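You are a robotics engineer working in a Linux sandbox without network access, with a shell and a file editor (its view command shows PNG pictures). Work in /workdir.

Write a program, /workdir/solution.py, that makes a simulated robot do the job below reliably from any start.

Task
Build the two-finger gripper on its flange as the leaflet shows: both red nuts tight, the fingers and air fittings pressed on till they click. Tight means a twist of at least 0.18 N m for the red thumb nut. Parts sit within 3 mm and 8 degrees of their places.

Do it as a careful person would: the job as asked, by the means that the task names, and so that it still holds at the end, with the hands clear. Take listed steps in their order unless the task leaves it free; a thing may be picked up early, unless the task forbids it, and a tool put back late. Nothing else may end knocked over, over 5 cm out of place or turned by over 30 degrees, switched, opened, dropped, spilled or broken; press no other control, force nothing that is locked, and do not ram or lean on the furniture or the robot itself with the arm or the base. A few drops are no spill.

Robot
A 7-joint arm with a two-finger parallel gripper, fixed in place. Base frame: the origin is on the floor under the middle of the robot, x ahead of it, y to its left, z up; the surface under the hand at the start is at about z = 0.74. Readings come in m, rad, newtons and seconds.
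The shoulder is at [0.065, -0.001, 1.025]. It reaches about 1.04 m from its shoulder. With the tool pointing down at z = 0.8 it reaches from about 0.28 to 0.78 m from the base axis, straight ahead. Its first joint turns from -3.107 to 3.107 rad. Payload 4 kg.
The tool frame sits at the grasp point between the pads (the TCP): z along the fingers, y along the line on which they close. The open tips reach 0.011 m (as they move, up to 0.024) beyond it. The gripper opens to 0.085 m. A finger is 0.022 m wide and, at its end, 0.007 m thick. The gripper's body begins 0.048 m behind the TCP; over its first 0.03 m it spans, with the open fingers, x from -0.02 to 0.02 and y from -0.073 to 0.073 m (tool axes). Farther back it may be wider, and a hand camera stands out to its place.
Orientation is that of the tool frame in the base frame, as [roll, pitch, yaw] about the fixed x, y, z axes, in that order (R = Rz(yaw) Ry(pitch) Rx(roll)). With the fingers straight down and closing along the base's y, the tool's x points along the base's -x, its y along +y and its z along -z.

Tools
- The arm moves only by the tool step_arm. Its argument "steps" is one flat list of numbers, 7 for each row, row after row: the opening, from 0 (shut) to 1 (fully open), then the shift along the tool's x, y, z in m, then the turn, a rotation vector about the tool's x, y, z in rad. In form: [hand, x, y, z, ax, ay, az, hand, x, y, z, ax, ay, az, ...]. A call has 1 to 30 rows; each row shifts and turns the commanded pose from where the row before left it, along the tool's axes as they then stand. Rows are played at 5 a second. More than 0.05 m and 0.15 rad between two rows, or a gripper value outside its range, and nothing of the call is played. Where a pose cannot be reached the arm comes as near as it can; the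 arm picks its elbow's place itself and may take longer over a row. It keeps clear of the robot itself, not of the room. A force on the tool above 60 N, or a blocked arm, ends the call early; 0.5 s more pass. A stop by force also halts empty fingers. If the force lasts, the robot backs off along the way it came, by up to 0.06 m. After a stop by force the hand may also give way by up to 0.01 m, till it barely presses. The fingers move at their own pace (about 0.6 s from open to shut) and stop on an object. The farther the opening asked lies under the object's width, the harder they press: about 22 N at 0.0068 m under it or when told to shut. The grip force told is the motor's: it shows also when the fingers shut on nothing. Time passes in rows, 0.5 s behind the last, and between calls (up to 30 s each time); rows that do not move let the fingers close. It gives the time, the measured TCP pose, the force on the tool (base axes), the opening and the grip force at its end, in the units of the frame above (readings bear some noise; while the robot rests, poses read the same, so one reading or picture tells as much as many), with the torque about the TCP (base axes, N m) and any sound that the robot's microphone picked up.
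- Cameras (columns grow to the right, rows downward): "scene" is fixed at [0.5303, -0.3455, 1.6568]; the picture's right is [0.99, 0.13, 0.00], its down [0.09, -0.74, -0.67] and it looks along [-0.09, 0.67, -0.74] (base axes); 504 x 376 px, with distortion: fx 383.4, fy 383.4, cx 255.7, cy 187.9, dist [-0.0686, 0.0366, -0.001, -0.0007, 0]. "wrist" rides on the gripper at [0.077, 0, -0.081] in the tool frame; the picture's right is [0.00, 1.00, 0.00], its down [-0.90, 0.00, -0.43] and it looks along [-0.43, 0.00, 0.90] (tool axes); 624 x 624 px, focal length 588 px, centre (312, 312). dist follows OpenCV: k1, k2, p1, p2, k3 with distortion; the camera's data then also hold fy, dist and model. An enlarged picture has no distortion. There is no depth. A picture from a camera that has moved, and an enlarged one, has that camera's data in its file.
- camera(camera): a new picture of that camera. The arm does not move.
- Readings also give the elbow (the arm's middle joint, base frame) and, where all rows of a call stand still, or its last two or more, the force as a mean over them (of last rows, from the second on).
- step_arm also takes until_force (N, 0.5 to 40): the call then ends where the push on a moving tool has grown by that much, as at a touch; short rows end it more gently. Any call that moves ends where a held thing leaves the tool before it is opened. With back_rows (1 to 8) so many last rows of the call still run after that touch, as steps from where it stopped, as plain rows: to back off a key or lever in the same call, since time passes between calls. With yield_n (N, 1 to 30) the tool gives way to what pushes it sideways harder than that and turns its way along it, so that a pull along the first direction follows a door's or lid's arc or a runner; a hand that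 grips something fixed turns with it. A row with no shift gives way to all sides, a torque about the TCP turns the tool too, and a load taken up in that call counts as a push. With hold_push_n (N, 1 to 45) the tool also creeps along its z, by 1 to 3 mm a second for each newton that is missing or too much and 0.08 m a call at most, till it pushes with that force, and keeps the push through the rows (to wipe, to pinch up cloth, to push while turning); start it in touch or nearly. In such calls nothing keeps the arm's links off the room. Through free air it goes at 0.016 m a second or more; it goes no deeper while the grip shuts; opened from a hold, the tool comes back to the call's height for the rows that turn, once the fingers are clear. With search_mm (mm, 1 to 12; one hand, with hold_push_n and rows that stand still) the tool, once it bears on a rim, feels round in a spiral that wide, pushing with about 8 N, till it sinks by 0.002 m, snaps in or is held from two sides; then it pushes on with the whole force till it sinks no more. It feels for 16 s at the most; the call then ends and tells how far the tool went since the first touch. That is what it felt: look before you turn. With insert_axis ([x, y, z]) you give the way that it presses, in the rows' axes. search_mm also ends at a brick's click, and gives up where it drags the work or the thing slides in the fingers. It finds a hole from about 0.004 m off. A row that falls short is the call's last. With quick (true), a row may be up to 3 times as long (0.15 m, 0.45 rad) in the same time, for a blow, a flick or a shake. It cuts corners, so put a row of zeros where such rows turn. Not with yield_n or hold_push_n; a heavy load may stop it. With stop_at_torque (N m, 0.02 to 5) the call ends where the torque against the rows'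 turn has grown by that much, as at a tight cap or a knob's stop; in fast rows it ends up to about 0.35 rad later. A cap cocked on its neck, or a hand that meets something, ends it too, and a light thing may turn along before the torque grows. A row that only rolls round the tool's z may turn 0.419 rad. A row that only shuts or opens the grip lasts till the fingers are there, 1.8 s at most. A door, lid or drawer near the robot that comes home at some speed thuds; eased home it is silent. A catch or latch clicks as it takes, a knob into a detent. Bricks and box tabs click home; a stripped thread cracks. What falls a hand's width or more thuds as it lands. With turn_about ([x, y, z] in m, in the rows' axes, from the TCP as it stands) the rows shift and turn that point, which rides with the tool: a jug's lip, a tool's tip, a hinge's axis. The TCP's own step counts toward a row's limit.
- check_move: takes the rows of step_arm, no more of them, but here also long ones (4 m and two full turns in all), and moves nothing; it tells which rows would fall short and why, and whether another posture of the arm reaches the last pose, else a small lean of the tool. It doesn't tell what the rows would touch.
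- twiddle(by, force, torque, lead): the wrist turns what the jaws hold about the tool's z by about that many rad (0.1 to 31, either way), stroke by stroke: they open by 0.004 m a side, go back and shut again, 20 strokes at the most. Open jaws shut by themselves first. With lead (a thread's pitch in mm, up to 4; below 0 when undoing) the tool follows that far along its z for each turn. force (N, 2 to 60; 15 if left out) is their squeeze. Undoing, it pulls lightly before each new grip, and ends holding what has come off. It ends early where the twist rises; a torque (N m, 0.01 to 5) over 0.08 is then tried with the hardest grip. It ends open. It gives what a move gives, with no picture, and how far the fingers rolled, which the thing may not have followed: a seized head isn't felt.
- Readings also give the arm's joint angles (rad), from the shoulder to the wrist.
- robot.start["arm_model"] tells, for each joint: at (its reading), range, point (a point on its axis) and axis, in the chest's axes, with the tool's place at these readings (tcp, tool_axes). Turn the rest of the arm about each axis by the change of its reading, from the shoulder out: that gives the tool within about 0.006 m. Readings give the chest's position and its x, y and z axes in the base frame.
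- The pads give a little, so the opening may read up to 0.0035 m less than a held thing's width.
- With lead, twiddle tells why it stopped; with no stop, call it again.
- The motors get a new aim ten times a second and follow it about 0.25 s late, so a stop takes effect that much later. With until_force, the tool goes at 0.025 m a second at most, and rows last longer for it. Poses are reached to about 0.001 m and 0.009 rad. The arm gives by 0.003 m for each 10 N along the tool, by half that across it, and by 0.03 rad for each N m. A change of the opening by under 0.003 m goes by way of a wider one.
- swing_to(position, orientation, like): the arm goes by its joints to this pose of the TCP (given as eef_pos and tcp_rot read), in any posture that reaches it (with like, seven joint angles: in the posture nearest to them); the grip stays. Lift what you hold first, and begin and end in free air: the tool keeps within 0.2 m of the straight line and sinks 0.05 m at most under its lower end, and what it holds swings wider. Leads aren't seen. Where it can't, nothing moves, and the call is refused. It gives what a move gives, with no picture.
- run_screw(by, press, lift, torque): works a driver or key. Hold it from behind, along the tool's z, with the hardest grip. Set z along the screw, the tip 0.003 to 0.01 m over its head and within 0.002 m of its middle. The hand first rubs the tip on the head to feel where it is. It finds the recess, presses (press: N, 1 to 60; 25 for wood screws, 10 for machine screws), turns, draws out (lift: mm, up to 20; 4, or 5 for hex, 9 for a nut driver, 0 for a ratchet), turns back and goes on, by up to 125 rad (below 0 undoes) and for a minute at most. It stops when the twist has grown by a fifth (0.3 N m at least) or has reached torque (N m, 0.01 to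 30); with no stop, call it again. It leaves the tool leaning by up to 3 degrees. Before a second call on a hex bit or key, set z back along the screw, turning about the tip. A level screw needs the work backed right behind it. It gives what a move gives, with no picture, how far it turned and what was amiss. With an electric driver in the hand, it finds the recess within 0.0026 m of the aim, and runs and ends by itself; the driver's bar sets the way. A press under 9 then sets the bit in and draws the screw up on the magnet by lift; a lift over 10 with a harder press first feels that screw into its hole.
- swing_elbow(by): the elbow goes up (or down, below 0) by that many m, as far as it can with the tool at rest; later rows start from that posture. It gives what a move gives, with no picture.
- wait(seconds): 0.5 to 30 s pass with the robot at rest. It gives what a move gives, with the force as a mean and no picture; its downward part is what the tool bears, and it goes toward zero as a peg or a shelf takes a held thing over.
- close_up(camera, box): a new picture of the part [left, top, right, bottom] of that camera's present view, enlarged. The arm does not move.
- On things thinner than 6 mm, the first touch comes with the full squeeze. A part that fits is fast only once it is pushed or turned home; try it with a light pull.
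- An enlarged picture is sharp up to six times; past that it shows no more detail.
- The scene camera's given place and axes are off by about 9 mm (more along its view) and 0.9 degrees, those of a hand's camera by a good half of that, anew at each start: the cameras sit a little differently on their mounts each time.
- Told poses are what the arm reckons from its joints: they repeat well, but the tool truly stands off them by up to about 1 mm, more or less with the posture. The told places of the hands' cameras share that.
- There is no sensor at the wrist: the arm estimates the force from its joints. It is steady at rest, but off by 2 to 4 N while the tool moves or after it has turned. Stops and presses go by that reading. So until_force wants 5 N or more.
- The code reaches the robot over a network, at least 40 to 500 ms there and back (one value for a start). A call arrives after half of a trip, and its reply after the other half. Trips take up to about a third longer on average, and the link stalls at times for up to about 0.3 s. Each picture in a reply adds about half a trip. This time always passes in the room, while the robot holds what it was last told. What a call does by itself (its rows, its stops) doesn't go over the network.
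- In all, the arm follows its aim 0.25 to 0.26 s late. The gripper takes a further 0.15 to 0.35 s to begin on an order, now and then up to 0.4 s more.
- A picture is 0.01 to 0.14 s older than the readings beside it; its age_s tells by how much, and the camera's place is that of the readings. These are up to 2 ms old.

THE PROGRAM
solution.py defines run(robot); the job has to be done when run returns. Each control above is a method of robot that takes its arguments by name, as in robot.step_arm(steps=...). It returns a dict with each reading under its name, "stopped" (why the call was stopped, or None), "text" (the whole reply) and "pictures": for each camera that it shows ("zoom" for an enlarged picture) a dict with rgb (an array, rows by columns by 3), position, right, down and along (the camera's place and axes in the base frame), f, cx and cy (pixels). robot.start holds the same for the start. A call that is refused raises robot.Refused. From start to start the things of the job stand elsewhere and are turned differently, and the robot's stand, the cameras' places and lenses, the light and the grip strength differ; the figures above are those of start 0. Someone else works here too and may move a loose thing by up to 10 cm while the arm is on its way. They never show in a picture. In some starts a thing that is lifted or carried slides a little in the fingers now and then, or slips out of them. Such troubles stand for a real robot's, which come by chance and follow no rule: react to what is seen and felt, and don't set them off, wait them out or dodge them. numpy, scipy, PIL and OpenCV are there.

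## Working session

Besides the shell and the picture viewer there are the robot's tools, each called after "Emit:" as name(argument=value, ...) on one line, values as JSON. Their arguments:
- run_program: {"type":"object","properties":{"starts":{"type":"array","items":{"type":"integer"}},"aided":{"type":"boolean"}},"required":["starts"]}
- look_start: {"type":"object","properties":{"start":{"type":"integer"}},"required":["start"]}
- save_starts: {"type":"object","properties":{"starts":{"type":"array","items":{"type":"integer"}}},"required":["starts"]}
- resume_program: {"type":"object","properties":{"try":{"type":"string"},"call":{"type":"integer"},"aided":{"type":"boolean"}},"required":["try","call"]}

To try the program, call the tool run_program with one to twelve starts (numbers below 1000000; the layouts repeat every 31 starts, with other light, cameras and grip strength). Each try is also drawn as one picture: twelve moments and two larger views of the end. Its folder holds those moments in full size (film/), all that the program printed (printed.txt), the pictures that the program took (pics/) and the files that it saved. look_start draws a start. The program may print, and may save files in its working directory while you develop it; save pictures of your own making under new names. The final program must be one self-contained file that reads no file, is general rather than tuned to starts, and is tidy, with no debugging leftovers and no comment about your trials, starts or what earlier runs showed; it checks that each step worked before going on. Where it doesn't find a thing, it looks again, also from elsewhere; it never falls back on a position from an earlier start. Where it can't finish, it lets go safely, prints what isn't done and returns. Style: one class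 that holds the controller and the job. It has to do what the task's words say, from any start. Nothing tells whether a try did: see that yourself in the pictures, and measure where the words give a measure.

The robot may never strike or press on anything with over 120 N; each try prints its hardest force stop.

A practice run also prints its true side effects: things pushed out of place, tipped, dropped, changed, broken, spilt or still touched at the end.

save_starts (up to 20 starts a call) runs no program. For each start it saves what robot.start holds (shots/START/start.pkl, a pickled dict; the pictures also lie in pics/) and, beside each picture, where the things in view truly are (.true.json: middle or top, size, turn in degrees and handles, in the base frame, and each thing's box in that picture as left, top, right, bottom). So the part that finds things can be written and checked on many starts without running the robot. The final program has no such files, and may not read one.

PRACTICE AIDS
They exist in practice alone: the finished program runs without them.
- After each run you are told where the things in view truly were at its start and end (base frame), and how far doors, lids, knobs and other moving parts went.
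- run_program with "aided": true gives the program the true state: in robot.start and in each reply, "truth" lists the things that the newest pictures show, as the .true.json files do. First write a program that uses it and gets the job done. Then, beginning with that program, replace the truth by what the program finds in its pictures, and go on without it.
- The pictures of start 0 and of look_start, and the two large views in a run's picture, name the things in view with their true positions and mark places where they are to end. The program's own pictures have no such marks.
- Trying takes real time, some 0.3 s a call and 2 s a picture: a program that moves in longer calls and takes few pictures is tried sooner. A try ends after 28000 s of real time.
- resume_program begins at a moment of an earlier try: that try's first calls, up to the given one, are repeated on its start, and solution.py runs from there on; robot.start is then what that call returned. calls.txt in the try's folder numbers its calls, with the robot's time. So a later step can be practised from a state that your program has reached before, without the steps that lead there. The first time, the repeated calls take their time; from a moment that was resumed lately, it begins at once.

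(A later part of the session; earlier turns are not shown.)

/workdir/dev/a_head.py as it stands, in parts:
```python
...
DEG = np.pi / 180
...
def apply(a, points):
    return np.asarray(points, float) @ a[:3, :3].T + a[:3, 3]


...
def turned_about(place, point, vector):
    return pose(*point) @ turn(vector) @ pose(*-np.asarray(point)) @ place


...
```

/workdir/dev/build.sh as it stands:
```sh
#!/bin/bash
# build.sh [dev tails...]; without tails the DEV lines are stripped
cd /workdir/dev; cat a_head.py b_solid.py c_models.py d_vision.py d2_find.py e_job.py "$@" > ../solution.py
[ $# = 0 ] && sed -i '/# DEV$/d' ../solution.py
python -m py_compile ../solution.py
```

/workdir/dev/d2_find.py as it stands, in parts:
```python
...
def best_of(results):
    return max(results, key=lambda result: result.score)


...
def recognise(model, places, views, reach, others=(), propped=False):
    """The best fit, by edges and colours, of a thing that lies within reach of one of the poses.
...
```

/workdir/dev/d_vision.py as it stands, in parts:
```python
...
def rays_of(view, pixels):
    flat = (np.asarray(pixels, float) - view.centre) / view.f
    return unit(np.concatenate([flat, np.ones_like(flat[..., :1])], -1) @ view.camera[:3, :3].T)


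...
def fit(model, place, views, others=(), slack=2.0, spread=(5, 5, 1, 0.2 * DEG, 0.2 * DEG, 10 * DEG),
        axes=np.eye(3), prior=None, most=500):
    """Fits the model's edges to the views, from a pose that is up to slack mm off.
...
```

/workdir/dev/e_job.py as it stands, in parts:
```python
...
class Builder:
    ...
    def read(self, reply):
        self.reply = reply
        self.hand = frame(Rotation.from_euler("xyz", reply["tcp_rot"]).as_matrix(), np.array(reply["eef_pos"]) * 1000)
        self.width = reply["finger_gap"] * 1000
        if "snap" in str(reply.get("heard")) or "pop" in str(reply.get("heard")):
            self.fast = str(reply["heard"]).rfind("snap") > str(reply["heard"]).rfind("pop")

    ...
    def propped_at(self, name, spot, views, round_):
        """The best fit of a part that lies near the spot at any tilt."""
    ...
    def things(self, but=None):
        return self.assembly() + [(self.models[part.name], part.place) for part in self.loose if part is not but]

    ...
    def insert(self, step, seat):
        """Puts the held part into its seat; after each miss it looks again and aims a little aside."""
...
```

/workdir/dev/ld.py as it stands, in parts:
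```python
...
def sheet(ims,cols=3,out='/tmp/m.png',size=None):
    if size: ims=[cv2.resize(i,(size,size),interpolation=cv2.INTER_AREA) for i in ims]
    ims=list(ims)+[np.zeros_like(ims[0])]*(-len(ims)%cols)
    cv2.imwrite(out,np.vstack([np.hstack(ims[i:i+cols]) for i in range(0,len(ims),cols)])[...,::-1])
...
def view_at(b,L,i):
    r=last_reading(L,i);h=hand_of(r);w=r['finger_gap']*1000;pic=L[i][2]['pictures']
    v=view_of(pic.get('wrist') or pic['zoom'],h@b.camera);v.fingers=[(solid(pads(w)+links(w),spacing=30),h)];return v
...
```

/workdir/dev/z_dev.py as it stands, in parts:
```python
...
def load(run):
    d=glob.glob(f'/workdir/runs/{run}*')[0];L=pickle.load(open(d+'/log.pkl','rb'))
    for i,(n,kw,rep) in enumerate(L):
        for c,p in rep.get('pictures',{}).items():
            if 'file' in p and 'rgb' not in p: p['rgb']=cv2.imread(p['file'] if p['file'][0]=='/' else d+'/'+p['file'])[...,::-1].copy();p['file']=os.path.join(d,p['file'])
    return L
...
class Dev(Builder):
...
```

```bash
cd /workdir/dev; cat a_head.py b_solid.py c_models.py; cat z_dev.py z_drop2.py ld.py ed.py lg.sh
```

```text
"""Builds the two-finger gripper on its flange, in the order of the leaflet.

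Every thing is a small solid model whose edges are fitted to pictures of the
wrist camera. Lengths are in mm, angles in rad, poses are 4 x 4 matrices.
"""
from contextlib import suppress
from itertools import product, takewhile
from types import SimpleNamespace as Record

import cv2
import numpy as np
from scipy import ndimage
from scipy.spatial import ConvexHull
from scipy.spatial.transform import Rotation

DEG = np.pi / 180
UP = np.array([0.0, 0.0, 1.0])
TABLE = 740.0


# ------------------------------------------------------------------ poses

def pose(x=0.0, y=0.0, z=0.0, yaw=0.0):
    c, s = np.cos(yaw), np.sin(yaw)
    return np.array([[c, -s, 0, x], [s, c, 0, y], [0, 0, 1, z], [0, 0, 0, 1.0]])


def frame(axes, origin=(0, 0, 0)):
    out = np.eye(4)
    out[:3, :3], out[:3, 3] = axes, origin
    return out


def turn(vector):
    return frame(Rotation.from_rotvec(vector).as_matrix())


def turn_between(a, b):
    """The rotation vector that takes pose a to pose b, in the axes both are given in."""
    return Rotation.from_matrix(b[:3, :3] @ a[:3, :3].T).as_rotvec()


def inverse(a):
    return frame(a[:3, :3].T, -a[:3, :3].T @ a[:3, 3])


def apply(a, points):
    return np.asarray(points, float) @ a[:3, :3].T + a[:3, 3]


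def yaw_of(a):
    return np.arctan2(a[1, 0], a[0, 0])


def wrap(angle, period=2 * np.pi):
    return (angle + period / 2) % period - period / 2


def unit(v):
    return v / np.maximum(np.linalg.norm(v, axis=-1, keepdims=True), 1e-9)


def raised(place, by):
    return pose(z=by) @ place


def blend(a, b, share):
    return frame(turn(share * turn_between(a, b))[:3, :3] @ a[:3, :3], a[:3, 3] + share * (b[:3, 3] - a[:3, 3]))


def turned_about(place, point, vector):
    return pose(*point) @ turn(vector) @ pose(*-np.asarray(point)) @ place


def azimuth(point):
    return np.arctan2(point[1], point[0])


# ----------------------------------------------------------- solid models

def disc(diameter, x=0.0, y=0.0, sides=32):
    a = np.arange(sides) * 2 * np.pi / sides
    radius = diameter / 2 * (1 + 3.3 / sides ** 2 if sides > 6 else 1)
    return np.c_[x + radius * np.cos(a), y + radius * np.sin(a)]


def plate(x0, x1, y0, y1, radius=0.0):
    corners = [(x1 - radius, y1 - radius), (x0 + radius, y1 - radius),
               (x0 + radius, y0 + radius), (x1 - radius, y0 + radius)]
    if not radius:
        return np.array(corners, float)
    arc = np.linspace(0, np.pi / 2, 6)
    return np.vstack([np.c_[x + radius * np.cos(arc + i * np.pi / 2), y + radius * np.sin(arc + i * np.pi / 2)]
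                      for i, (x, y) in enumerate(corners)])


def inset(outline, by):
    side = unit(np.roll(outline, -1, 0) - outline)[:, ::-1] * [-1, 1]
    before = np.roll(side, 1, 0)
    return outline + by * (side + before) / (1 + (side * before).sum(1, keepdims=True))


def prism(outline, z0, z1, colour=None, foot=0.0, head=0.0, at=np.eye(4)):
    """Convex pieces over an outline, chamfered by foot and head. Without a colour it is a cavity."""
    levels = [(foot, z0)] * bool(foot) + [(0, z0 + foot), (0, z1 - head)] + [(head, z1)] * bool(head)
    rings = [apply(at, np.c_[inset(outline, by), np.full(len(outline), z)]) for by, z in levels]
    return [(low, high, colour) for low, high in zip(rings, rings[1:])]


def solid(pieces, spacing=0.7):
    """Prepares pieces (later ones override earlier ones) for ray casting, and samples their edges."""
    planes, first, edges = [], [], []
    for low, high, _ in pieces:
        low_next, high_next = np.roll(low, -1, 0), np.roll(high, -1, 0)
        sides = unit(np.cross(low_next - low, high - low))
        axis = unit(np.cross(low[1] - low[0], low[2] - low[1]))
        first.append(sum(map(len, planes)))
        normals = np.vstack([sides, axis, -axis])
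        planes.append(np.c_[normals, (normals * np.vstack([low, high[0], low[0]])).sum(1)])
        edges += [np.stack([low, low_next, sides, sides], 1), np.stack([high, high_next, sides, sides], 1),
                  np.stack([low, high, sides, np.roll(sides, 1, 0)], 1)]
        edges[-3][:, 3], edges[-2][:, 3] = -axis, axis
    edges = np.vstack(edges)
    corners = np.vstack([np.vstack(p[:2]) for p in pieces if p[2]])
    model = Record(planes=np.vstack(planes).astype("f4"), first=np.array(first),
                   colours=np.array([p[2] or "" for p in pieces] + [""]),
                   hull=corners[ConvexHull(corners).vertices], middle=(corners.min(0) + corners.max(0)) / 2)
    model.radius = np.linalg.norm(model.hull - model.middle, axis=1).max()
    length = np.linalg.norm(edges[:, 1] - edges[:, 0], axis=1)
    count = np.ceil(length / spacing).astype(int)
    which = np.repeat(np.arange(len(edges)), count)
    share = np.concatenate([(np.arange(n) + 0.5) / n for n in count])
    start, end, face_a, face_b = edges[which].transpose(1, 0, 2)
    points, along = start + share[:, None] * (end - start), unit(end - start)
    smooth = (face_a * face_b).sum(1) > 0.9

    # An edge is real unless the material all round it is flat and of one colour.
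    a = (np.arange(12) + 0.5) * np.pi / 6
    across = np.cross(along, face_a)
    circle = points[:, None] + 0.08 * (np.cos(a)[:, None] * face_a[:, None] + np.sin(a)[:, None] * across[:, None])
    around = np.vstack([colour_at(model, part) for part in np.array_split(circle, len(circle) // 500 + 1)])
    filled = (around != "").sum(1)
    changes = (around != np.roll(around, 1, 1)).sum(1)
    real = (filled > 0) & (filled < 12) & ((filled != 6) | (changes > 2) | smooth)
    keep = np.random.default_rng(0).permutation(np.flatnonzero(real & ~smooth))
    model.sharp = Record(points=points[keep], along=along[keep])
    keep = np.random.default_rng(0).permutation(np.flatnonzero(real & smooth))
    model.round = Record(points=points[keep], along=along[keep], face_a=face_a[keep], face_b=face_b[keep])
    (x0, y0, _), (x1, y1, _) = corners.min(0), corners.max(0)
    rays = unit(np.mgrid[x0:x1:6 * spacing, y0:y1:6 * spacing, -2000:-1999].reshape(3, -1).T)
    tops = 2000 * UP + rays * np.minimum(cast(model, pose(), 2000 * UP, rays)[0], 1e4)[:, None]
    scatter = np.random.default_rng(0).uniform(corners.min(0), corners.max(0), (5000, 3))
    model.inner = scatter[colour_at(model, scatter) != ""]
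    model.dots = np.vstack([model.sharp.points[::4], model.round.points[::12], tops[tops[:, 2] > -100]])
    return model


def last_piece(inside):
    """The index of the last true entry along the last axis, or -1."""
    return (inside * np.arange(1, inside.shape[-1] + 1, dtype="i1")).max(-1) - 1


def colour_at(model, points):
    height = points.astype("f4") @ model.planes[:, :3].T - model.planes[:, 3]
    return model.colours[last_piece(np.maximum.reduceat(height, model.first, axis=-1) < 0)]


def cast(model, place, eye, rays):
    """Distance and colour of the first material that unit rays from eye meet."""
    eye, rays = apply(inverse(place), eye), rays @ place[:3, :3]
    distance, colour = np.full(len(rays), np.inf), np.full(len(rays), "", model.colours.dtype)
    near = np.flatnonzero(np.linalg.norm(np.cross(rays, model.middle - eye), axis=1) < model.radius)
    if len(near):
        slope = rays[near].astype("f4") @ model.planes[:, :3].T + np.float32(1e-9)
        reach = (model.planes[:, 3] - model.planes[:, :3] @ eye.astype("f4")) / slope
        enter = np.maximum.reduceat(np.where(slope < 0, reach, 0), model.first, axis=1)
        leave = np.minimum.reduceat(np.where(slope > 0, reach, 1e6), model.first, axis=1)
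        material = model.colours != ""
        trial = np.where(material[:-1], enter, leave) + 0.01
        piece = last_piece((enter[:, None] < trial[..., None]) & (trial[..., None] < leave[:, None]))
        trial[~material[piece]] = np.inf
        rows, best = np.arange(len(near)), trial.argmin(1)
        distance[near] = trial[rows, best]
        colour[near] = np.where(np.isfinite(distance[near]), model.colours[piece[rows, best]], "")
    return distance, colour




# ------------------------------------------------------ the things and the hand

HALF_TURN = pose(yaw=np.pi)
DOWN = frame(np.diag([-1.0, 1.0, -1.0]))
SHOULDER = np.array([60.0, 0.0, 1025.0])


def twice(pieces):
    """The pieces and their copies half a turn round."""
    return pieces + [(apply(HALF_TURN, low), apply(HALF_TURN, high), colour) for low, high, colour in pieces]


def shapes():
    """The pieces of each thing. It stands on z = 0, but the flange has its top face there."""
    flange = prism(plate(-99.65, 99.65, -65.8, 45.6), -16, -1, "grey")
    flange += twice(prism(disc(6, 68), -1, 18.3, "black") + prism(disc(6, 68), 18.3, 34, "steel", head=1))
    for x, y in (-90, -56), (90, -56), (-90, 36), (90, 36):
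        flange += prism(disc(9, x, y), -1, 0.3, "black")
    block = prism(plate(-100, 100, -22, 22), 0, 13.3, "brass")
    for x, bore in zip(range(-80, 81, 40), (12.7, 8.6, 8.6, 10.7, 10.7)):
        block += prism(disc(bore, x), 3, 13.3)
    housing = (prism(plate(-80, 80, -29, 29, 6), 0, 17.6, "steel") + prism(plate(-48, 48, -56, -20, 5), 0, 17.6, "steel")
               + twice(prism(disc(10.45, 42), 5.6, 17.6) + prism(disc(6.65, 68), 0, 17.6)
                       + prism(plate(-34.5, 46.5, 9.85, 23.45), 5.9, 17.6))
               + prism(disc(8.55, 34, -43), 6, 17.6) + prism(disc(8.55, -34, -43), 6, 17.6)
               + prism(disc(12.7, 0, -43), 5.6, 17.6) + prism(disc(29.3), 5.9, 17.6)
               + prism(disc(7), 3, 16.9, "steel", head=1.3))
    tooth = np.array([(9, -1.38), (11.17, -1.56), (13.55, -0.53), (13.55, 0.53), (11.17, 1.56), (9, 1.38)])
    pinion = prism(disc(18.9), 0, 11.24, "brass")
    for k in range(12):
        pinion += prism(tooth, 0, 11.24, "brass", at=pose(yaw=k * 30 * DEG))
    tooth = np.array([(-0.71, -8.2), (0.71, -8.2), (2.5, -4.22), (-2.5, -4.22)])
    rack = (prism(plate(-30, 30, -4.22, 4.22), 0, 11.2, "steel")
            + prism(plate(11, 29, -4, 4), 11.2, 20.5, "steel", head=0.8)
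            + prism(plate(14, 26, -3, 3), 20.5, 29.5, "steel", head=1.2))
    for k in range(8):
        rack += prism(tooth, 0, 11.2, "steel", at=pose(0.29 + (k - 3.5) * 2 * np.pi))
    return {
        "flange": flange,
        "block": block,
        "housing": housing,
        "pinion": pinion + prism(disc(7.9), 0, 11.24),
        "rack": rack,
        "dowel": prism(disc(10), 0, 19.55, "black", foot=1.2, head=1.2),
        "cover": prism(plate(-80, 80, -29, 29, 6), 0, 7.5, "blue") + twice(
            prism(disc(10.67, 42), 0, 7.5) + prism(disc(6.75, 68), 0, 7.5) + prism(plate(6, 46, 14.1, 23.5), 0, 7.5)),
        "nut": prism(disc(11.9), 0, 4.8, "red") + prism(disc(25.6), 4.8, 14.8, "red") + prism(disc(6.7), 0, 14.8),
        "finger": prism(plate(-9.94, 9.94, -8.2, 26.8, 2), 0, 10, "black") + prism(plate(-6.4, 6.4, 15.4, 22.2), 0, 10)
        + prism(plate(-7.92, 7.92, -7.92, 7.92, 0.8), 10, 37.3, "black")
        + prism(plate(-5, 5, -5, 5), 37.3, 49, "black", head=1.2),
        "tip": prism(plate(-10, 10, -10, 10, 2), 0, 17.9, "orange") + prism(plate(-5.4, 5.4, -5.4, 5.4), 0, 12),
        "fitting": prism(disc(7.9), 0, 7.9, "brass", foot=0.8) + prism(disc(16.06, sides=6), 7.9, 17, "brass")
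        + prism(disc(12.5), 17, 25.2, "brass") + prism(disc(13.1), 25.2, 28.9, "blue") + prism(disc(4.4), 25.2, 28.9),
        "sensor": prism(disc(12), 0, 22, "steel", foot=1.5) + prism(disc(13.25), 22, 34, "green", head=1.5),
    }


def tip_reach(gap):
    """How far the fingertips stand out beyond the TCP at an opening."""
    return np.sqrt(57.5 ** 2 - (gap / 2 - 5.5) ** 2) - 33


def pads(gap):
    tip, upright = tip_reach(gap), turn([np.pi / 2, 0, 0])
    outline = np.vstack([plate(-11, 11, tip - 30, tip, 5)[:12], [(-11, tip - 37.5), (11, tip - 37.5)]])
    return twice(prism(outline, gap / 2, gap / 2 + 1.55, "black", at=upright)
                 + prism(outline, gap / 2 + 1.55, gap / 2 + 6.6, "grey", at=upright))


def links(gap):
    tip = tip_reach(gap)
    return twice(prism(plate(-7, 7, gap / 2 + 6.5, gap / 2 + 14), tip - 38, tip - 6, "black")
                 + prism(plate(-19.5, 19.5, gap / 2 + 1, gap / 2 + 35), tip - 80, tip - 40, "black"))


def hand_boxes(gap):
    """Boxes (low and high corner, in the tool's axes) round the fingers, the palm, the wrist and the camera."""
    tip, side = tip_reach(gap), gap / 2
    finger = np.array([(-11, side, tip - 38, 11, side + 6.6, tip), (-7, side, tip - 10, 7, side + 10.3, tip - 5.7),
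                       (-7, side, tip - 40, 7, side + 14, tip - 10), (-20, side, tip - 80, 20, side + 35, tip - 40)])
    return np.vstack([finger, finger[:, [0, 4, 2, 3, 1, 5]] * [1, -1, 1, 1, -1, 1], (-20, -70, -78, 20, 70, -48),
                      (-46, -65, -350, 46, 65, -78), (40, -32, -140, 105, 32, -62)])


def clearance(hand, boxes, points):
    """The least distance (up to 15) of the points from the boxes of the hand; below zero where they meet."""
    local, least = apply(inverse(hand), points), 15.0
    local = local[((local > boxes[:, :3].min(0) - 15) & (local < boxes[:, 3:].max(0) + 15)).all(1)]
    for box in boxes:
        outside = np.maximum(box[:3] - local, local - box[3:]).max(1)
        least = min(least, outside.min(initial=least))
    return least


def lowest(hand, gap):
    """The heights of the lowest point of the pads and of the rest of the hand."""
    heights = hand[2, 3] + (hand_boxes(gap).reshape(-1, 2, 3) * hand[2, :3]).min(1).sum(1)
    return heights[[0, 4]].min(), heights[-3:].min()


def attitude(hand):
    """The hand's lean from straight down (a rotation vector) and its roll from 'camera outward'."""
    lean = unit(np.cross(-UP, hand[:3, 2])) * np.arccos(np.clip(-hand[2, 2], -1, 1))
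    return lean, wrap(yaw_of(turn(-lean) @ hand @ DOWN) + np.pi - azimuth(hand[:3, 3]) - 20 * DEG) + 20 * DEG


def hand_at(position, lean=(0, 0, 0), roll=0.0):
    return pose(*position) @ turn(lean) @ pose(yaw=roll - np.pi + azimuth(position)) @ DOWN


def leaning_out(position, angle):
    return hand_at(position, angle * np.cross(unit(np.r_[position[:2], 0]), UP))


def wrist_of(hand):
    """Where the wrist is, as seen from the shoulder."""
    return apply(hand, (0, 0, -310)) - SHOULDER


def strain(hand):
    """Zero where the arm takes the pose with ease; it grows past the limits of its reach and its joints.

    The wrist always stays bent downwards, since it could flip over on its way through straight.
    """
    wrist = wrist_of(hand)
    stretch, level, roll = np.linalg.norm(wrist), np.hypot(*wrist[:2]), attitude(hand)[1] / DEG
    slope = np.arctan2(level, wrist[2]) + np.arccos(np.clip((stretch ** 2 + 314 ** 2 - 421 ** 2) / (628 * stretch), -1, 1))
    bent = inverse(pose(yaw=azimuth(wrist)) @ turn((0, slope, 0))) @ hand
    twist = wrap(np.arctan2(bent[2, 1], bent[2, 0]) - roll * DEG) / DEG + roll
    return max(0, stretch - 726, 260 - level, azimuth(wrist) / DEG - 105, max(roll, twist) - 175, -135 - min(roll, twist),
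               np.arccos(bent[2, 2]) / DEG - 105, 8 - np.arcsin(bent[0, 2]) / DEG)


def path_between(start, goal, stride):
    """Poses on the straight line to the goal, a row apart, rolling the way that the wrist allows."""
    (lean0, roll0), (lean1, roll1) = attitude(start), attitude(goal)
    if np.linalg.norm(turn_between(start, goal)) < 0.5:
        roll1 = roll0 + wrap(roll1 - roll0)
    shift = goal[:3, 3] - start[:3, 3]
    count = max(1, int(np.ceil(np.linalg.norm(shift) / stride - 1e-6)), int(abs(roll1 - roll0) / 0.15))
    while True:
        path = [hand_at(start[:3, 3] + t * shift, lean0 + t * (lean1 - lean0), roll0 + t * (roll1 - roll0))
                for t in np.linspace(0, 1, count + 1)]
        if all(np.linalg.norm(turn_between(a, b)) < 0.14 for a, b in zip(path, path[1:])):
            return path[1:]
        count += 1


import pickle, time
TRUE = {'parts block':('block',(0,0),0),'gripper housing':('housing',(0,-13.5),0),'brass pinion':('pinion',(0,0),0),'gripper cover':('cover',(0,0),0),'toothed rack':('rack',(0,-2),0),'dowel pin':('dowel',(0,0),0),'finger tip':('tip',(0,0),0),'jaw sensor':('sensor',(0,0),0),'snap-on finger':('finger',(0,9.5),0),'red thumb nut':('nut',(0,0),0),'air fitting':('fitting',(0,0),30)}
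def true_part(t):
    n,c,a=TRUE[t['name']]
    return Record(name=n,place=pose(t['centre'][0]*1000,t['centre'][1]*1000,740,t['yaw']*DEG)@pose(-c[0],-c[1],0,a*DEG))
import glob,os
def load(run):
    d=glob.glob(f'/workdir/runs/{run}*')[0];L=pickle.load(open(d+'/log.pkl','rb'))
    for i,(n,kw,rep) in enumerate(L):
        for c,p in rep.get('pictures',{}).items():
            if 'file' in p and 'rgb' not in p: p['rgb']=cv2.imread(p['file'] if p['file'][0]=='/' else d+'/'+p['file'])[...,::-1].copy();p['file']=os.path.join(d,p['file'])
    return L
class Tap:
    def __init__(s,robot,resume=None):
        s.r=robot;s.Refused=robot.Refused if robot else KeyError;s.n=0
        s.old=load(resume[0])[:resume[1]+1] if resume else []
        s.start=s.old[0][2] if resume else robot.start
        s.log=[('start',{},s.start)]
    def __getattr__(s,name):
        def call(**kw):
            if s.n+1<len(s.old):
                if name=='step_arm' and s.old[s.n+1][0]!=name: return [r for _,_,r in s.old[:s.n+1] if 'eef_pos' in r][-1]
                while name!='step_arm' and s.old[s.n+1][0]=='step_arm' and s.n+2<len(s.old): s.n+=1;s.log.append(s.old[s.n])
            s.n+=1
            if s.n<len(s.old):
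                assert s.old[s.n][0]==name,(s.n,name,s.old[s.n][0])
                rep=s.old[s.n][2]
                if isinstance(rep.get('refused'),str): s.log.append(s.old[s.n]);raise s.Refused(rep['refused'])
            else:
                try: rep=getattr(s.r,name)(**kw)
                except s.Refused as e:
                    s.log.append((name,kw,{'refused':str(e)}));raise
                for c,p in rep.get('pictures',{}).items():
                    p['file']=f'p{s.n:03d}.png';cv2.imwrite(p['file'],np.ascontiguousarray(np.asarray(p['rgb'])[...,::-1]))
            s.log.append((name,kw,{k:({c:{a:b for a,b in p.items() if a!='rgb'} for c,p in v.items()} if k=='pictures' else v) for k,v in rep.items()}))
            return rep
        return call
def draw(view,items,gamma=0.7):
    im=(255*(view.rgb/255)**gamma).astype('u1').copy()
    for i,(m,T) in enumerate(items):
        p,_=seen_edges(m,T,view,[],most=600)
        for u in project(view,apply(T,p)):
            if 0<=u[0]<im.shape[1]-1 and 0<=u[1]<im.shape[0]-1: cv2.circle(im,(int(u[0]*16),int(u[1]*16)),12,(255,0,255),-1,cv2.LINE_AA,4)
    return im

import traceback
def say(*a):
    with open('dev.txt','a') as f: print(*a,file=f)
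class Dev(Builder):
    def note(s,label,result,model,views,prior,axes=np.eye(3)):
        d=(apply(result.place,model.middle)-apply(prior,model.middle))@axes
        say(f'#{s.robot.n} {label}: score {result.score:.2f} n {getattr(result,"count",0)} d',np.round(d,2),np.round(turn_between(prior,result.place)@axes/DEG,1))
        if label!='base' and 'guess' not in label or result.score<0.6: cv2.imwrite(f'o{s.robot.n:03d}_{label.split("[")[0].replace(" ","_")}.jpg',draw(views[-1],[(model,result.place)])[...,::-1])
    def read(s,reply):
        super().read(reply)
        if reply.get('heard') or (reply.get('stopped') and 'as was asked' not in reply['stopped']):
            say(f'#{s.robot.n}   t {reply["t"]} heard {reply.get("heard")} stop {reply.get("stopped")} gap {s.width:.1f} at',np.round(s.hand[:3,3]),'F',reply['ft_force'])
    def planned(s,part,plan):
        if not plan: return say(f'#{s.robot.n} PLAN {part.name} none',np.round(part.place[:3,3]))
        h=part.place@inverse(plan.hold.place);e=(s.base@plan.seat if plan.seat is not None else plan.place)@inverse(plan.hold.place)
        say(f'#{s.robot.n} PLAN {part.name} t {s.reply["t"]} at',np.round(part.place[:3,3]),f'up {part.place[2,2]:.2f} cost {plan.hold.cost:.1f}/{plan.cost:.1f} gap {plan.hold.gap} pt {plan.hold.point} lean {np.arccos(min(1,-h[2,2]))/DEG:.0f}/{np.arccos(min(1,-e[2,2]))/DEG:.0f} roll {attitude(h)[1]/DEG:.0f}/{attitude(e)[1]/DEG:.0f}','PARK' if plan.seat is None else '')
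    def inserted(s,step,target,aside,height):
        say(f'#{s.robot.n} INSERT {step.name} aside {aside} height {height:.2f} clicked {s.fast} shift',np.round(target[:2,3]-step.seat[:2,3],2),'off',np.round((inverse(s.base@target)@s.hand@s.held.place)[:2,3],2),'F',s.reply['ft_force'])
        if not isinstance(aside,str) and height>PARTS[step.name].drop+2 and not (step.name=='nut' and height<7.7): print(f'miss {step.name} {height:.1f}',end='; ')
    def seen(s,name,r): s.scores=getattr(s,'scores',[])+[round(float(r.score),2)]
    def survey(s,round_=0):
        s.scores=[];t=time.process_time();super().survey(round_)
        say(f'#{s.robot.n} SURVEY',round_,f'cpu {time.process_time()-t:.0f}',' '.join(f'{p.name}({p.place[0,3]:.0f},{p.place[1,3]:.0f}'+(f' up{p.place[2,2]:.1f}' if p.place[2,2]<0.99 else '')+(f' PROPPED z{p.place[2,3]:.0f}' if p.propped else '')+f'){sc}' for p,sc in zip(s.loose,s.scores+[''])))
    def find_propped(s,step,faint,views,round_):
        pickle.dump((s.robot.n,{k:v for k,v in vars(s).items() if k not in ('robot','models','rests','table','free')}),open(f'prop{s.robot.n}.pkl','wb'))
        say(f'#{s.robot.n} FIND PROPPED faint',np.round(faint));super().find_propped(step,faint,views,round_)
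    def calibrate(s,view):
        ok=super().calibrate(view);say('CAL',ok,np.round(s.camera[:3,3],2));return ok
    def pick(s,part,hold):
        super().pick(part,hold);say(f'#{s.robot.n} picked gap {s.width:.1f} force {s.reply["finger_force"]}')
    def recover(s):
        pickle.dump(s.robot.log,open('log.pkl','wb'));say(f'#{s.robot.n} RECOVER');super().recover()
    def do(s,number):
        st={k:v for k,v in vars(s).items() if k not in ('robot','models','rests','table')}
        pickle.dump((s.robot.n,st),open(f'state{len(s.built):02d}.pkl','wb'))
        if not os.path.exists('table.pkl'): pickle.dump(s.table,open('table.pkl','wb'))
        try: super().do(number)
        except RuntimeError:
            if not SKIP: raise
            say('GIVE UP',number);print('GIVE UP',number);raise
    def tighten(s,seat):
        if STUD and not s.__dict__.get('studded'):
            s.studded=True;s.read(s.robot.twiddle(by=STUD,force=15,torque=0.25,lead=1.0));s.aim,s.gap=s.hand,s.width;s.held=None
            say(f'#{s.robot.n} FORCED STUD');raise RuntimeError('forced stud')
        super().tighten(seat)
    def insert(s,step,seat):
        k=len(s.built);rng=s.__dict__.setdefault('rng',np.random.default_rng(int(s.base[0,3]*1000)));done=s.__dict__.setdefault('dropped',set())
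        if k not in done and DROPS:
            done.add(k);mode=DROPS(k,rng)
            if mode=='table':
                s.move(raised(s.aim,50));s.move(s.aim@turn([rng.uniform(-15,15)*DEG,rng.uniform(10,50)*DEG*(1 if (s.aim@turn([0,.3,0]))[2,0]>(s.aim@turn([0,-.3,0]))[2,0] else -1),0]))
            if mode=='carry':
                goal=s.hand_for(seat,max(step.entry+12,60-seat[2,3],(110-seat[2,3])*(k>9)));s.move(raised(s.aim,max(45,goal[2,3]-s.aim[2,3])));s.spare_elbow(goal)
                path=path_between(s.aim,raised(goal,s.aim[2,3]-goal[2,3]),30);cut=int(rng.integers(1,len(path)+1));rows=[]
                for i,(a,c) in enumerate(zip([s.aim]+path,path)):
                    d=inverse(a)@c;rows+=[(s.width+12)/85*(i>=cut-1),*d[:3,3]/1000,*turn_between(np.eye(4),d)]
                s.gap=s.width+12;s.held=None;s.read(s.robot.step_arm(steps=[float(v) for v in rows[:210]]));s.aim=s.hand
            if mode=='assembly':
                s.travel(s.hand_for(pose(rng.uniform(-40,40),rng.uniform(-40,30))@seat,max(step.entry+12,45-seat[2,3],(95-seat[2,3])*(k>9))))
            if mode:
                say(f'#{s.robot.n} FORCED DROP',step.name,mode,np.round(s.hand[:3,3]));s.held=None;s.grip(s.width+12);s.robot.wait(seconds=2);raise RuntimeError('forced drop '+mode)
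        return super().insert(step,seat)
RESUME=None;DROPS=None;SKIP=False;STUD=0
def run(robot):
    np.set_printoptions(suppress=True,linewidth=200,legacy='1.25')
    robot=Tap(robot)
    if RESUME: robot.start=pickle.load(open('/workdir/shots/0/start.pkl','rb'))
    b=Dev(robot)
    try:
        if RESUME:
            d=glob.glob(f'/workdir/runs/{RESUME[0]}*')[0]
            n,st=pickle.load(open(f'{d}/state{RESUME[1]:02d}.pkl','rb'));vars(b).update(st);b.table=pickle.load(open(f'{d}/table.pkl','rb'));robot.n=n
            for k in range(RESUME[1],RESUME[2]): b.do(k)
        else: b.run()
    except Exception: traceback.print_exc()
    finally:
        pickle.dump(robot.log,open('log.pkl','wb'));print('END t',b.reply['t'],'calls',robot.n,'built',len(b.built))
ATTEMPTS=4
def DROPS(k,rng):
    if k==0:
        DROPS.plan={int(j):'assembly' for j in rng.choice([1,2,3,4,5,7,8,9,10,11,12,13,14,15],6,replace=False)}
        print({k:str(v) for k,v in sorted(DROPS.plan.items())})
    return DROPS.plan.get(k)
import numpy as np,json,glob,pickle,os,sys
for f in ('a_head','b_solid','c_models','d_vision','d2_find','e_job','z_dev'): exec(open(f'/workdir/dev/{f}.py').read())
np.set_printoptions(suppress=True,linewidth=200,precision=2)
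def sheet(ims,cols=3,out='/tmp/m.png',size=None):
    if size: ims=[cv2.resize(i,(size,size),interpolation=cv2.INTER_AREA) for i in ims]
    ims=list(ims)+[np.zeros_like(ims[0])]*(-len(ims)%cols)
    cv2.imwrite(out,np.vstack([np.hstack(ims[i:i+cols]) for i in range(0,len(ims),cols)])[...,::-1])
def load_old(run):
    d=glob.glob(f'/workdir/runs/{run}*')[0];L=pickle.load(open(d+'/log.pkl','rb'))
    fs=sorted(glob.glob(f'{d}/pics/*.png'),key=lambda f:int(os.path.basename(f).split('_')[0]))
    ps=[p for n,kw,rep in L[1:] for c,p in rep.get('pictures',{}).items()]
    for p,f in zip(ps[::-1],fs[::-1]): p['rgb']=cv2.imread(f)[...,::-1].copy()
    return L
def hand_of(l): return frame(Rotation.from_euler('xyz',l['tcp_rot']).as_matrix(),np.array(l['eef_pos'])*1000)
def last_reading(L,i):
    while 'eef_pos' not in L[i][2]: i-=1
    return L[i][2]
def aims(L):
    a=hand_of(L[0][2]);out=[a]
    for n,kw,rep in L[1:]:
        if n=='step_arm':
            for r in np.reshape(kw['steps'],(-1,7)): a=a@pose(*r[1:4]*1000)@turn(r[4:])
            if rep['stopped']: a=hand_of(rep)
        out.append(a)
    return out
class Replay:
    class Refused(Exception): pass
    def __init__(s,L,n=0): s.L=L;s.n=n;s.start=L[0][2]
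    def __getattr__(s,name):
        def call(**kw):
            s.n+=1
            assert s.L[s.n][0]==name,(s.n,s.L[s.n][0],name)
            return s.L[s.n][2]
        return call
def survey_of(run):
    L=load(run);dev=L[0][2]['dev'];V=[]
    for i,(n,kw,rep) in enumerate(L):
        if n=='camera': V.append(view_of(rep['pictures']['wrist'],hand_of(last_reading(L,i))@dev['camera']))
    s=int(run.split('start')[1])%31
    T=[true_part(t) for t in json.load(open(f'/workdir/shots/{s}/pics/000_scene.true.json'))['things']]
    return V,dev,T
def builder_at(run,k):
    L=load(run);d=glob.glob(f'/workdir/runs/{run}*')[0]
    class R:
        start=L[0][2];n=0
    b=Dev(R);n,st=pickle.load(open(f'{d}/state{k:02d}.pkl','rb'));vars(b).update(st)
    if os.path.exists(f'{d}/table.pkl'): b.table=pickle.load(open(f'{d}/table.pkl','rb'))
    return b,L
def view_at(b,L,i):
    r=last_reading(L,i);h=hand_of(r);w=r['finger_gap']*1000;pic=L[i][2]['pictures']
    v=view_of(pic.get('wrist') or pic['zoom'],h@b.camera);v.fingers=[(solid(pads(w)+links(w),spacing=30),h)];return v
def survey_views(b,L,end,count=10):
    I=[i for i in range(end+1) if L[i][0]=='camera'][-count:]
    return [view_at(b,L,i) for i in I]
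def sub(path,a,b,n=1):
    s=open(path).read();assert s.count(a)>=1,(path,a);open(path,'w').write(s.replace(a,b) if n==0 else s.replace(a,b,n))
def between(path,a,b,new):
    s=open(path).read();i=s.index(a);j=s.index(b,i) if b else len(s);open(path,'w').write(s[:i]+new+s[j:])
J='/workdir/dev/e_job.py';F='/workdir/dev/d2_find.py'
#!/bin/bash
# lg.sh run from to [name filter for surveys]
awk -v a=$2 -v b=$3 '{n=substr($1,2)+0; if(n>=a&&n<=b) print}' /workdir/runs/$1/dev.txt | grep -v " base: " | python -c "
import sys,re
k='$4'
for l in sys.stdin:
    l=re.sub(' +',' ',l.strip()).replace('[ ','[').replace(' ]',']').replace('. ',' ').replace('.]',']')
    if 'SURVEY' in l: l=' '.join(l.split()[:5])+' '+' '.join(re.findall(k+r'\([^)]*\)[0-9.]*',l))
    print(l[:170])"
```

```bash
cd /workdir/dev; ./build.sh; ls /workdir/runs | tail -20; for r in 030_start13 030_start1 030_start2 030_start6; do echo == $r; grep -E "confirm|propped" /workdir/runs/$r/dev.txt | awk '{print $1,$2,$3,$5,$7}' | tr '\n' ';' ; echo; done
```

```text
028_start10
028_start11
028_start12
028_start13
028_start14
028_start3
028_start8
028_start9
029_start0
029_start1
029_start13
029_start2
029_start4
029_start5
029_start6
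029_start7
030_start1
030_start13
030_start2
030_start6
== 030_start13
#134 propped rack: 0.95 588;#146 confirm rack: 0.76 651;#268 propped dowel: 0.91 581;#280 confirm dowel: 0.62 578;#398 propped dowel: 0.96 546;#410 confirm dowel: 0.55 575;#410 propped dowel: 0.12 577;#410 propped dowel: 0.61 369;#410 propped dowel: 0.00 608;#419 propped dowel: 0.05 549;#428 propped dowel: 0.12 572;#440 confirm dowel: 0.05 501;#481 propped dowel: 0.94 581;#493 confirm dowel: 0.47 579;#493 propped dowel: 0.08 563;#493 propped dowel: 0.08 564;#493 propped dowel: 0.00 0;#502 propped dowel: 0.08 569;#511 propped dowel: 0.00 0;#553 propped dowel: 0.96 577;#565 confirm dowel: 0.64 576;#1006 propped finger: 0.49 318;#1006 propped finger: 0.89 606;#1018 confirm finger: 0.04 625;#1018 propped finger: 0.08 344;#1018 propped finger: 0.19 481;#1027 propped finger: 0.09 582;#1036 propped finger: 0.15 443;#1081 propped finger: 0.92 583;#1093 confirm finger: 0.22 641;#1093 propped finger: 0.34 298;#1093 propped finger: 0.03 334;#1093 propped finger: 0.21 402;#1102 propped finger: 0.11 315;#1111 propped finger: 0.01 511;#1157 propped finger: 0.50 334;#1157 propped finger: 0.89 608;#1169 confirm finger: 0.24 634;#1169 propped finger: 0.25 102;#1169 propped finger: 0.10 432;#1178 propped finger: 0.13 425;#1187 propped finger: 0.03 415;#1199 confirm finger: 0.05 334;
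== 030_start1
#135 propped rack: 0.91 607;#147 confirm rack: 0.89 614;#318 propped nut: 0.90 398;#330 confirm nut: 0.45 453;#330 propped nut: 0.00 0;#330 propped nut: 0.00 0;#330 propped nut: 0.91 419;#342 confirm nut: 0.58 453;#711 propped tip: 0.99 412;#723 confirm tip: 0.69 402;#794 propped tip: 0.91 374;#806 confirm tip: 0.52 379;#806 propped tip: 0.00 0;#806 propped tip: 0.00 0;#806 propped tip: 0.00 0;#816 propped tip: 0.00 0;#825 propped tip: 0.00 0;#866 propped tip: 0.89 378;#878 confirm tip: 0.64 362;
== 030_start2
#185 propped dowel: 0.83 403;#197 confirm dowel: 0.72 582;#302 propped nut: 0.94 239;#314 confirm nut: 0.55 456;#314 propped nut: 0.00 0;#314 propped nut: 0.00 0;#314 propped nut: 0.92 364;#326 confirm nut: 0.53 450;#336 propped nut: 0.00 0;#345 propped nut: 0.00 0;#412 propped nut: 0.94 490;#424 confirm nut: 0.72 550;#543 propped finger: 0.72 466;#555 confirm finger: 0.83 463;
== 030_start6
#116 propped pinion: 0.87 430;#128 confirm pinion: 0.59 460;#282 propped dowel: 0.85 569;#294 confirm dowel: 0.76 579;#511 propped finger: 0.39 294;#511 propped finger: 0.02 185;#511 propped finger: 0.02 114;#511 propped finger: 0.83 561;#523 confirm finger: 0.80 658;#602 propped finger: 0.90 451;#614 confirm finger: 0.91 453;#660 propped finger: 0.87 448;#672 confirm finger: 0.89 452;#717 propped finger: 0.45 474;#717 propped finger: 0.10 323;#717 propped finger: 0.00 0;#717 propped finger: 0.27 300;#727 propped finger: 0.07 403;#736 propped finger: 0.19 572;
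```

```bash
mkdir -p /tmp/w; cd /tmp/w; cat > /workdir/dev/t24.py <<'E'
import sys; sys.path.insert(0,'/workdir/dev')
from ld import *
def prop_builder(run,n):
    L=load(run);d=glob.glob(f'/workdir/runs/{run}*')[0]
    class R:
        start=L[0][2];n=0
    b=Dev(R);k,st=pickle.load(open(f'{d}/prop{n}.pkl','rb'));vars(b).update(st);return b,L
if __name__=='__main__':
    import re
    ims=[]
    for run,lab in (('030_start13','1018'),('030_start13','1093'),('030_start13','493'),('030_start1','330'),('030_start1','806'),('030_start2','314')):
        ims.append(cv2.imread(glob.glob(f'/workdir/runs/{run}/o{lab}_confirm*.jpg')[0])[...,::-1])
    sheet(ims,3,size=500)
E
python /workdir/dev/t24.py; ls /workdir/runs/030_start13/prop*.pkl /workdir/runs/030_start1/prop*.pkl /workdir/runs/030_start2/prop*.pkl /workdir/runs/030_start6/prop*.pkl
```

```text
/workdir/runs/030_start1/prop126.pkl
/workdir/runs/030_start1/prop309.pkl
/workdir/runs/030_start1/prop702.pkl
/workdir/runs/030_start1/prop785.pkl
/workdir/runs/030_start1/prop857.pkl
/workdir/runs/030_start13/prop1072.pkl
/workdir/runs/030_start13/prop1148.pkl
/workdir/runs/030_start13/prop125.pkl
/workdir/runs/030_start13/prop259.pkl
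/workdir/runs/030_start13/prop389.pkl
/workdir/runs/030_start13/prop472.pkl
/workdir/runs/030_start13/prop544.pkl
/workdir/runs/030_start13/prop997.pkl
/workdir/runs/030_start2/prop176.pkl
/workdir/runs/030_start2/prop293.pkl
/workdir/runs/030_start2/prop403.pkl
/workdir/runs/030_start2/prop534.pkl
/workdir/runs/030_start6/prop107.pkl
/workdir/runs/030_start6/prop273.pkl
/workdir/runs/030_start6/prop502.pkl
/workdir/runs/030_start6/prop593.pkl
/workdir/runs/030_start6/prop651.pkl
/workdir/runs/030_start6/prop708.pkl
```

View /tmp/m.png

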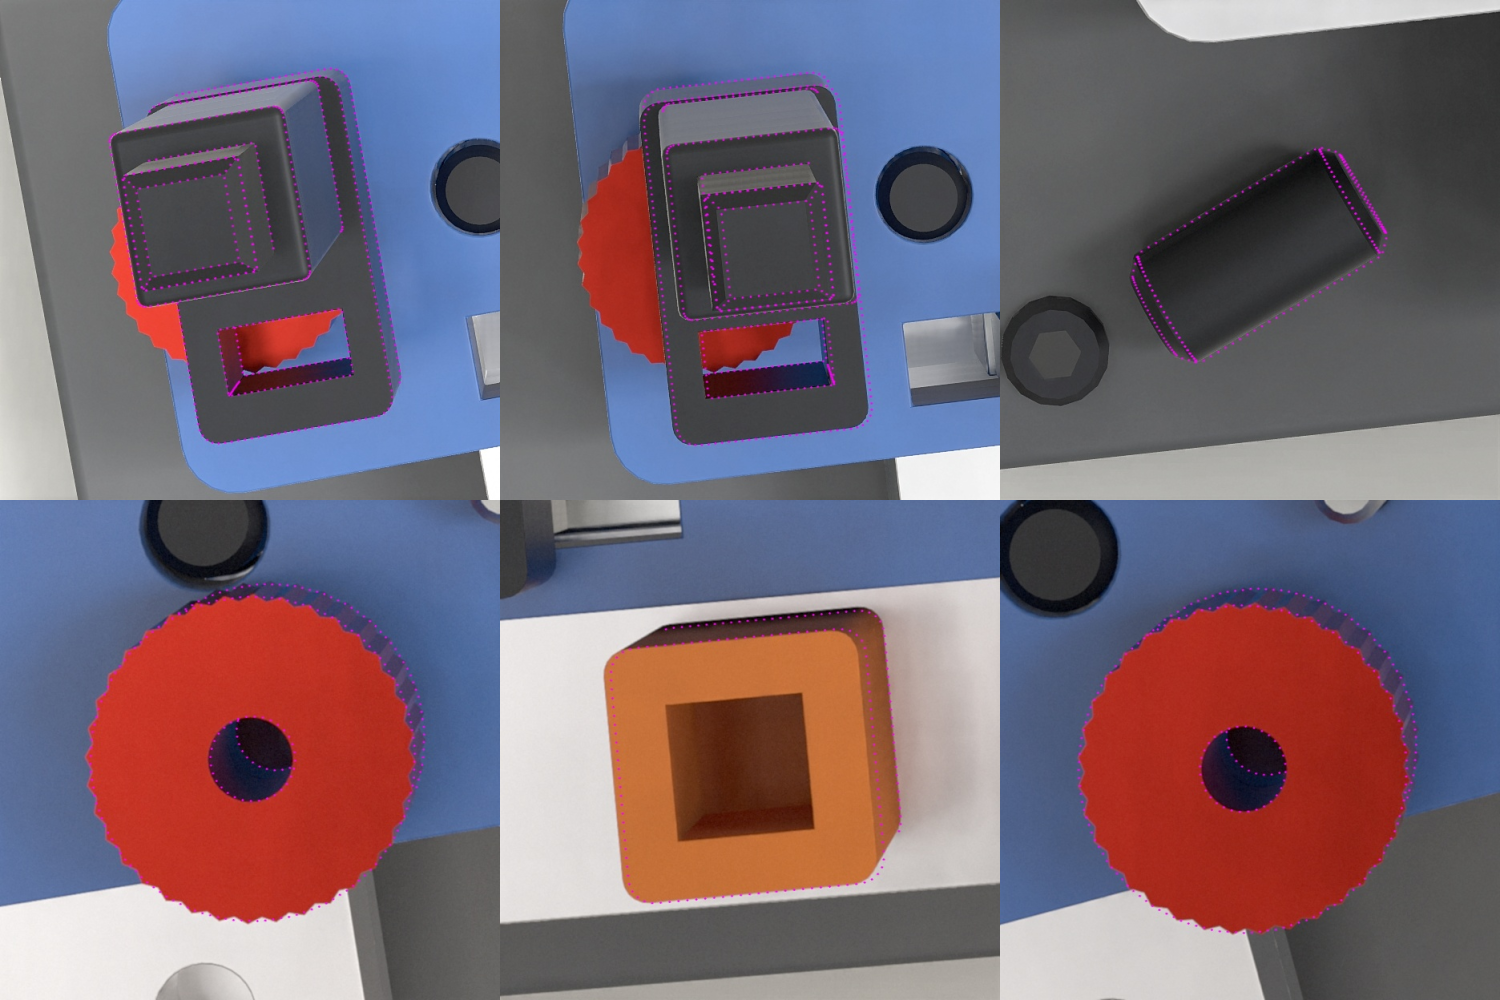

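```bash
cd /tmp/w; cat > /workdir/dev/t25.py <<'E'
import sys; sys.path.insert(0,'/workdir/dev')
from t24 import *
import re
run=sys.argv[1]
txt=open(f'/workdir/runs/{run}/dev.txt').read().splitlines()
props=sorted(int(re.findall(r'prop(\d+)',f)[0]) for f in glob.glob(f'/workdir/runs/{run}/prop*.pkl'))
L=load(run)
class R:
    start=L[0][2];n=0
b=Dev(R)
def mark(r): return (r.score-0.45)*r.count
for l in txt:
    m=re.match(r'#(\d+) confirm (\w+): score ([\d.]+)',l)
    if not m: continue
    n,name=int(m[1]),m[2]
    if n>=len(L): break
    p=max(q for q in props if q<n);k,st=pickle.load(open(f'/workdir/runs/{run}/prop{p}.pkl','rb'));vars(b).update(st)
    I=[i for i in range(n+1) if L[i][0]=='camera'][-3:]
    views=[view_at(b,L,i) for i in I];zooms=[view_at(b,L,i+1) for i in I if L[i+1][0]=='close_up']
    # middle: where the zoom axes meet
    A=np.zeros((3,3));B=np.zeros(3)
    for z in zooms:
        d=rays_of(z,np.array(z.rgb.shape[1::-1])/2);P=np.eye(3)-np.outer(d,d);A+=P;B+=P@z.camera[:3,3]
    spot=np.linalg.solve(A,B)
    t=time.process_time()
    guess=b.propped_at(name,spot,views,1);model=b.models[name];others=b.things()
    middle=apply(guess.place,model.middle)
    turns=[k*90*DEG*axis for axis in guess.place[:3,:2].T for k in range(4)][1:]
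    rivals=[recognise(model,[turned_about(guess.place,middle,v)],views,4,others,True) for v in turns]
    best=best_of(rivals)
    fits=[fit(model,r.place,views,others,spread=(2,2,2,5*DEG,5*DEG,5*DEG)) for r in rivals if r.score>best.score-0.2]
    f=max(fits,key=mark)
    print(n,name,m[3],f'guess {guess.score:.2f} up {guess.place[2,2]:.2f}',[round(float(r.score),2) for r in rivals],[(round(float(r.score),2),r.count,round(float(r.place[2,2]),2)) for r in fits],'->',np.round(f.place[:3,3],1),f'up {f.place[2,2]:.2f}',flush=True)
E
for r in 030_start13 030_start1 030_start2 030_start6; do (OMP_NUM_THREADS=1 python /workdir/dev/t25.py $r > /tmp/w/$r.txt 2>&1 &) ; done; sleep 200; tail -n 30 /tmp/w/030_*.txt; free -m
```

```text
==> /tmp/w/030_start1.txt <==
147 rack 0.89 guess 0.92 up -1.00 [0.31, 0.45, 0.38, 0.91, 0.48, 0.76, 0.48] [(0.92, 1237, -1.0), (0.84, 2013, 1.0)] -> [561.4 288.2 776.3] up 1.00
330 nut 0.45 guess 0.00 up 1.00 [0.0, 0.0, 0.0, 0.0, 0.0, 0.0, 0.0] [(0.0, 0, 0.0), (0.0, 0, -1.0), (0.0, 0, -0.0), (0.0, 0, 1.0), (0.0, 0, 0.0), (0.0, 0, -1.0), (0.0, 0, -0.0)] -> [625.7 455.4 964. ] up 0.00
342 nut 0.58 guess 0.00 up 1.00 [0.0, 0.0, 0.0, 0.0, 0.0, 0.0, 0.0] [(0.09, 911, 0.03), (0.08, 1091, -1.0), (0.07, 876, 0.01), (0.04, 763, 1.0), (0.06, 862, -0.02), (0.08, 1091, -1.0), (0.12, 814, 0.08)] -> [569.  249.1 524.1] up 0.08
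Traceback (most recent call last):
  File "/workdir/dev/t25.py", line 24, in <module>
    spot=np.linalg.solve(A,B)
numpy.linalg.LinAlgError: Singular matrix

==> /tmp/w/030_start13.txt <==
146 rack 0.76 guess 0.91 up -1.00 [0.08, 0.03, 0.15, 0.38, 0.02, 0.12, 0.16] [(0.61, 1224, -0.95)] -> [567.1 284.5 780.8] up -0.95
280 dowel 0.62 guess 0.87 up -0.03 [0.08, 0.85, 0.16, 0.85, 0.06, 0.85, 0.08] [(0.86, 775, 0.02), (0.85, 763, -0.02), (0.86, 775, 0.02)] -> [564.4 294.6 777.3] up 0.02
410 dowel 0.55 guess 0.93 up 0.03 [0.16, 0.92, 0.18, 0.92, 0.02, 0.92, 0.03] [(0.93, 725, -0.03), (0.92, 737, 0.03), (0.93, 732, -0.03)] -> [464.9 342.7 760.8] up -0.03
440 dowel 0.05 guess 0.50 up 0.98 [0.0, 0.45, 0.0, 0.5, 0.0, 0.49, 0.0] [(0.6, 820, -0.98), (0.59, 796, 0.98), (0.6, 824, -0.98)] -> [501.7 422.3 773.3] up -0.98
493 dowel 0.47 guess 0.93 up 0.00 [0.16, 0.93, 0.19, 0.93, 0.02, 0.92, 0.06] [(0.92, 778, -0.0), (0.93, 766, 0.01), (0.92, 757, -0.01)] -> [446.9 349.5 761.4] up -0.00
565 dowel 0.64 guess 0.92 up -0.02 [0.34, 0.92, 0.33, 0.91, 0.09, 0.92, 0.13] [(0.91, 753, 0.02), (0.91, 782, -0.02), (0.91, 746, 0.02)] -> [464.9 342.6 761.3] up -0.02
1018 finger 0.04 guess 0.89 up 1.00 [0.32, 0.29, 0.32, 0.87, 0.24, 0.35, 0.17] [(0.92, 1949, 1.0)] -> [503.8 380.2 797. ] up 1.00
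1093 finger 0.22 guess 0.85 up 1.00 [0.34, 0.37, 0.32, 0.85, 0.15, 0.37, 0.19] [(0.9, 1938, 1.0)] -> [503.8 380.1 797. ] up 1.00

==> /tmp/w/030_start2.txt <==
197 dowel 0.72 guess 0.63 up 0.99 [0.23, 0.59, 0.23, 0.6, 0.2, 0.6, 0.2] [(0.8, 788, -0.99), (0.81, 796, 0.99), (0.8, 759, -0.99)] -> [440.  262.2 772.8] up 0.99
314 nut 0.55 guess 0.84 up 1.00 [0.38, 0.59, 0.24, 0.84, 0.52, 0.58, 0.43] [(0.87, 677, 1.0)] -> [426.4 277.9 783. ] up 1.00
326 nut 0.53 guess 0.87 up 1.00 [0.41, 0.59, 0.37, 0.85, 0.4, 0.58, 0.41] [(0.87, 669, 1.0)] -> [427.1 278.  782.3] up 1.00
424 nut 0.72 guess 0.93 up -0.00 [0.38, 0.68, 0.36, 0.92, 0.37, 0.7, 0.3] [(0.94, 840, -0.0)] -> [408.5 272.9 787.2] up -0.00
555 finger 0.83 guess 0.52 up 0.02 [0.31, 0.36, 0.02, 0.46, 0.11, 0.35, 0.13] [(0.5, 1026, -0.93), (0.4, 1169, -0.01), (0.53, 1187, 0.02), (0.4, 1071, -0.03)] -> [406.8 296.5 784.5] up 0.02

==> /tmp/w/030_start6.txt <==
128 pinion 0.59 guess 0.63 up 0.44 [0.42, 0.59, 0.45, 0.83, 0.44, 0.82, 0.45] [(0.89, 1491, 0.61), (0.87, 1449, -0.61)] -> [364.4 360.  772.7] up 0.61
294 dowel 0.76 guess 0.84 up 0.27 [0.09, 0.81, 0.16, 0.83, 0.38, 0.83, 0.37] [(0.84, 810, -0.29), (0.84, 811, 0.29), (0.84, 816, -0.29)] -> [332.  381.6 781.2] up -0.29
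523 finger 0.80 guess 0.86 up 1.00 [0.29, 0.29, 0.19, 0.86, 0.18, 0.37, 0.18] [(0.89, 1955, 1.0)] -> [367.2 336.5 782.2] up 1.00
614 finger 0.91 guess 0.29 up -1.00 [0.2, 0.0, 0.18, 0.26, 0.05, 0.0, 0.1] [(0.39, 971, -0.07), (0.29, 988, -0.21), (0.38, 904, -0.98), (0.24, 1378, -0.06)] -> [315.9 369.8 797.6] up -0.98
672 finger 0.89 guess 0.89 up -0.63 [0.28, 0.18, 0.18, 0.89, 0.04, 0.19, 0.11] [(0.86, 1507, -0.63)] -> [330.8 369.  806.5] up -0.63
               total        used        free      shared  buff/cache   available
Mem:            3984         916        2891          13         420        3067
Swap:              0           0           0
```

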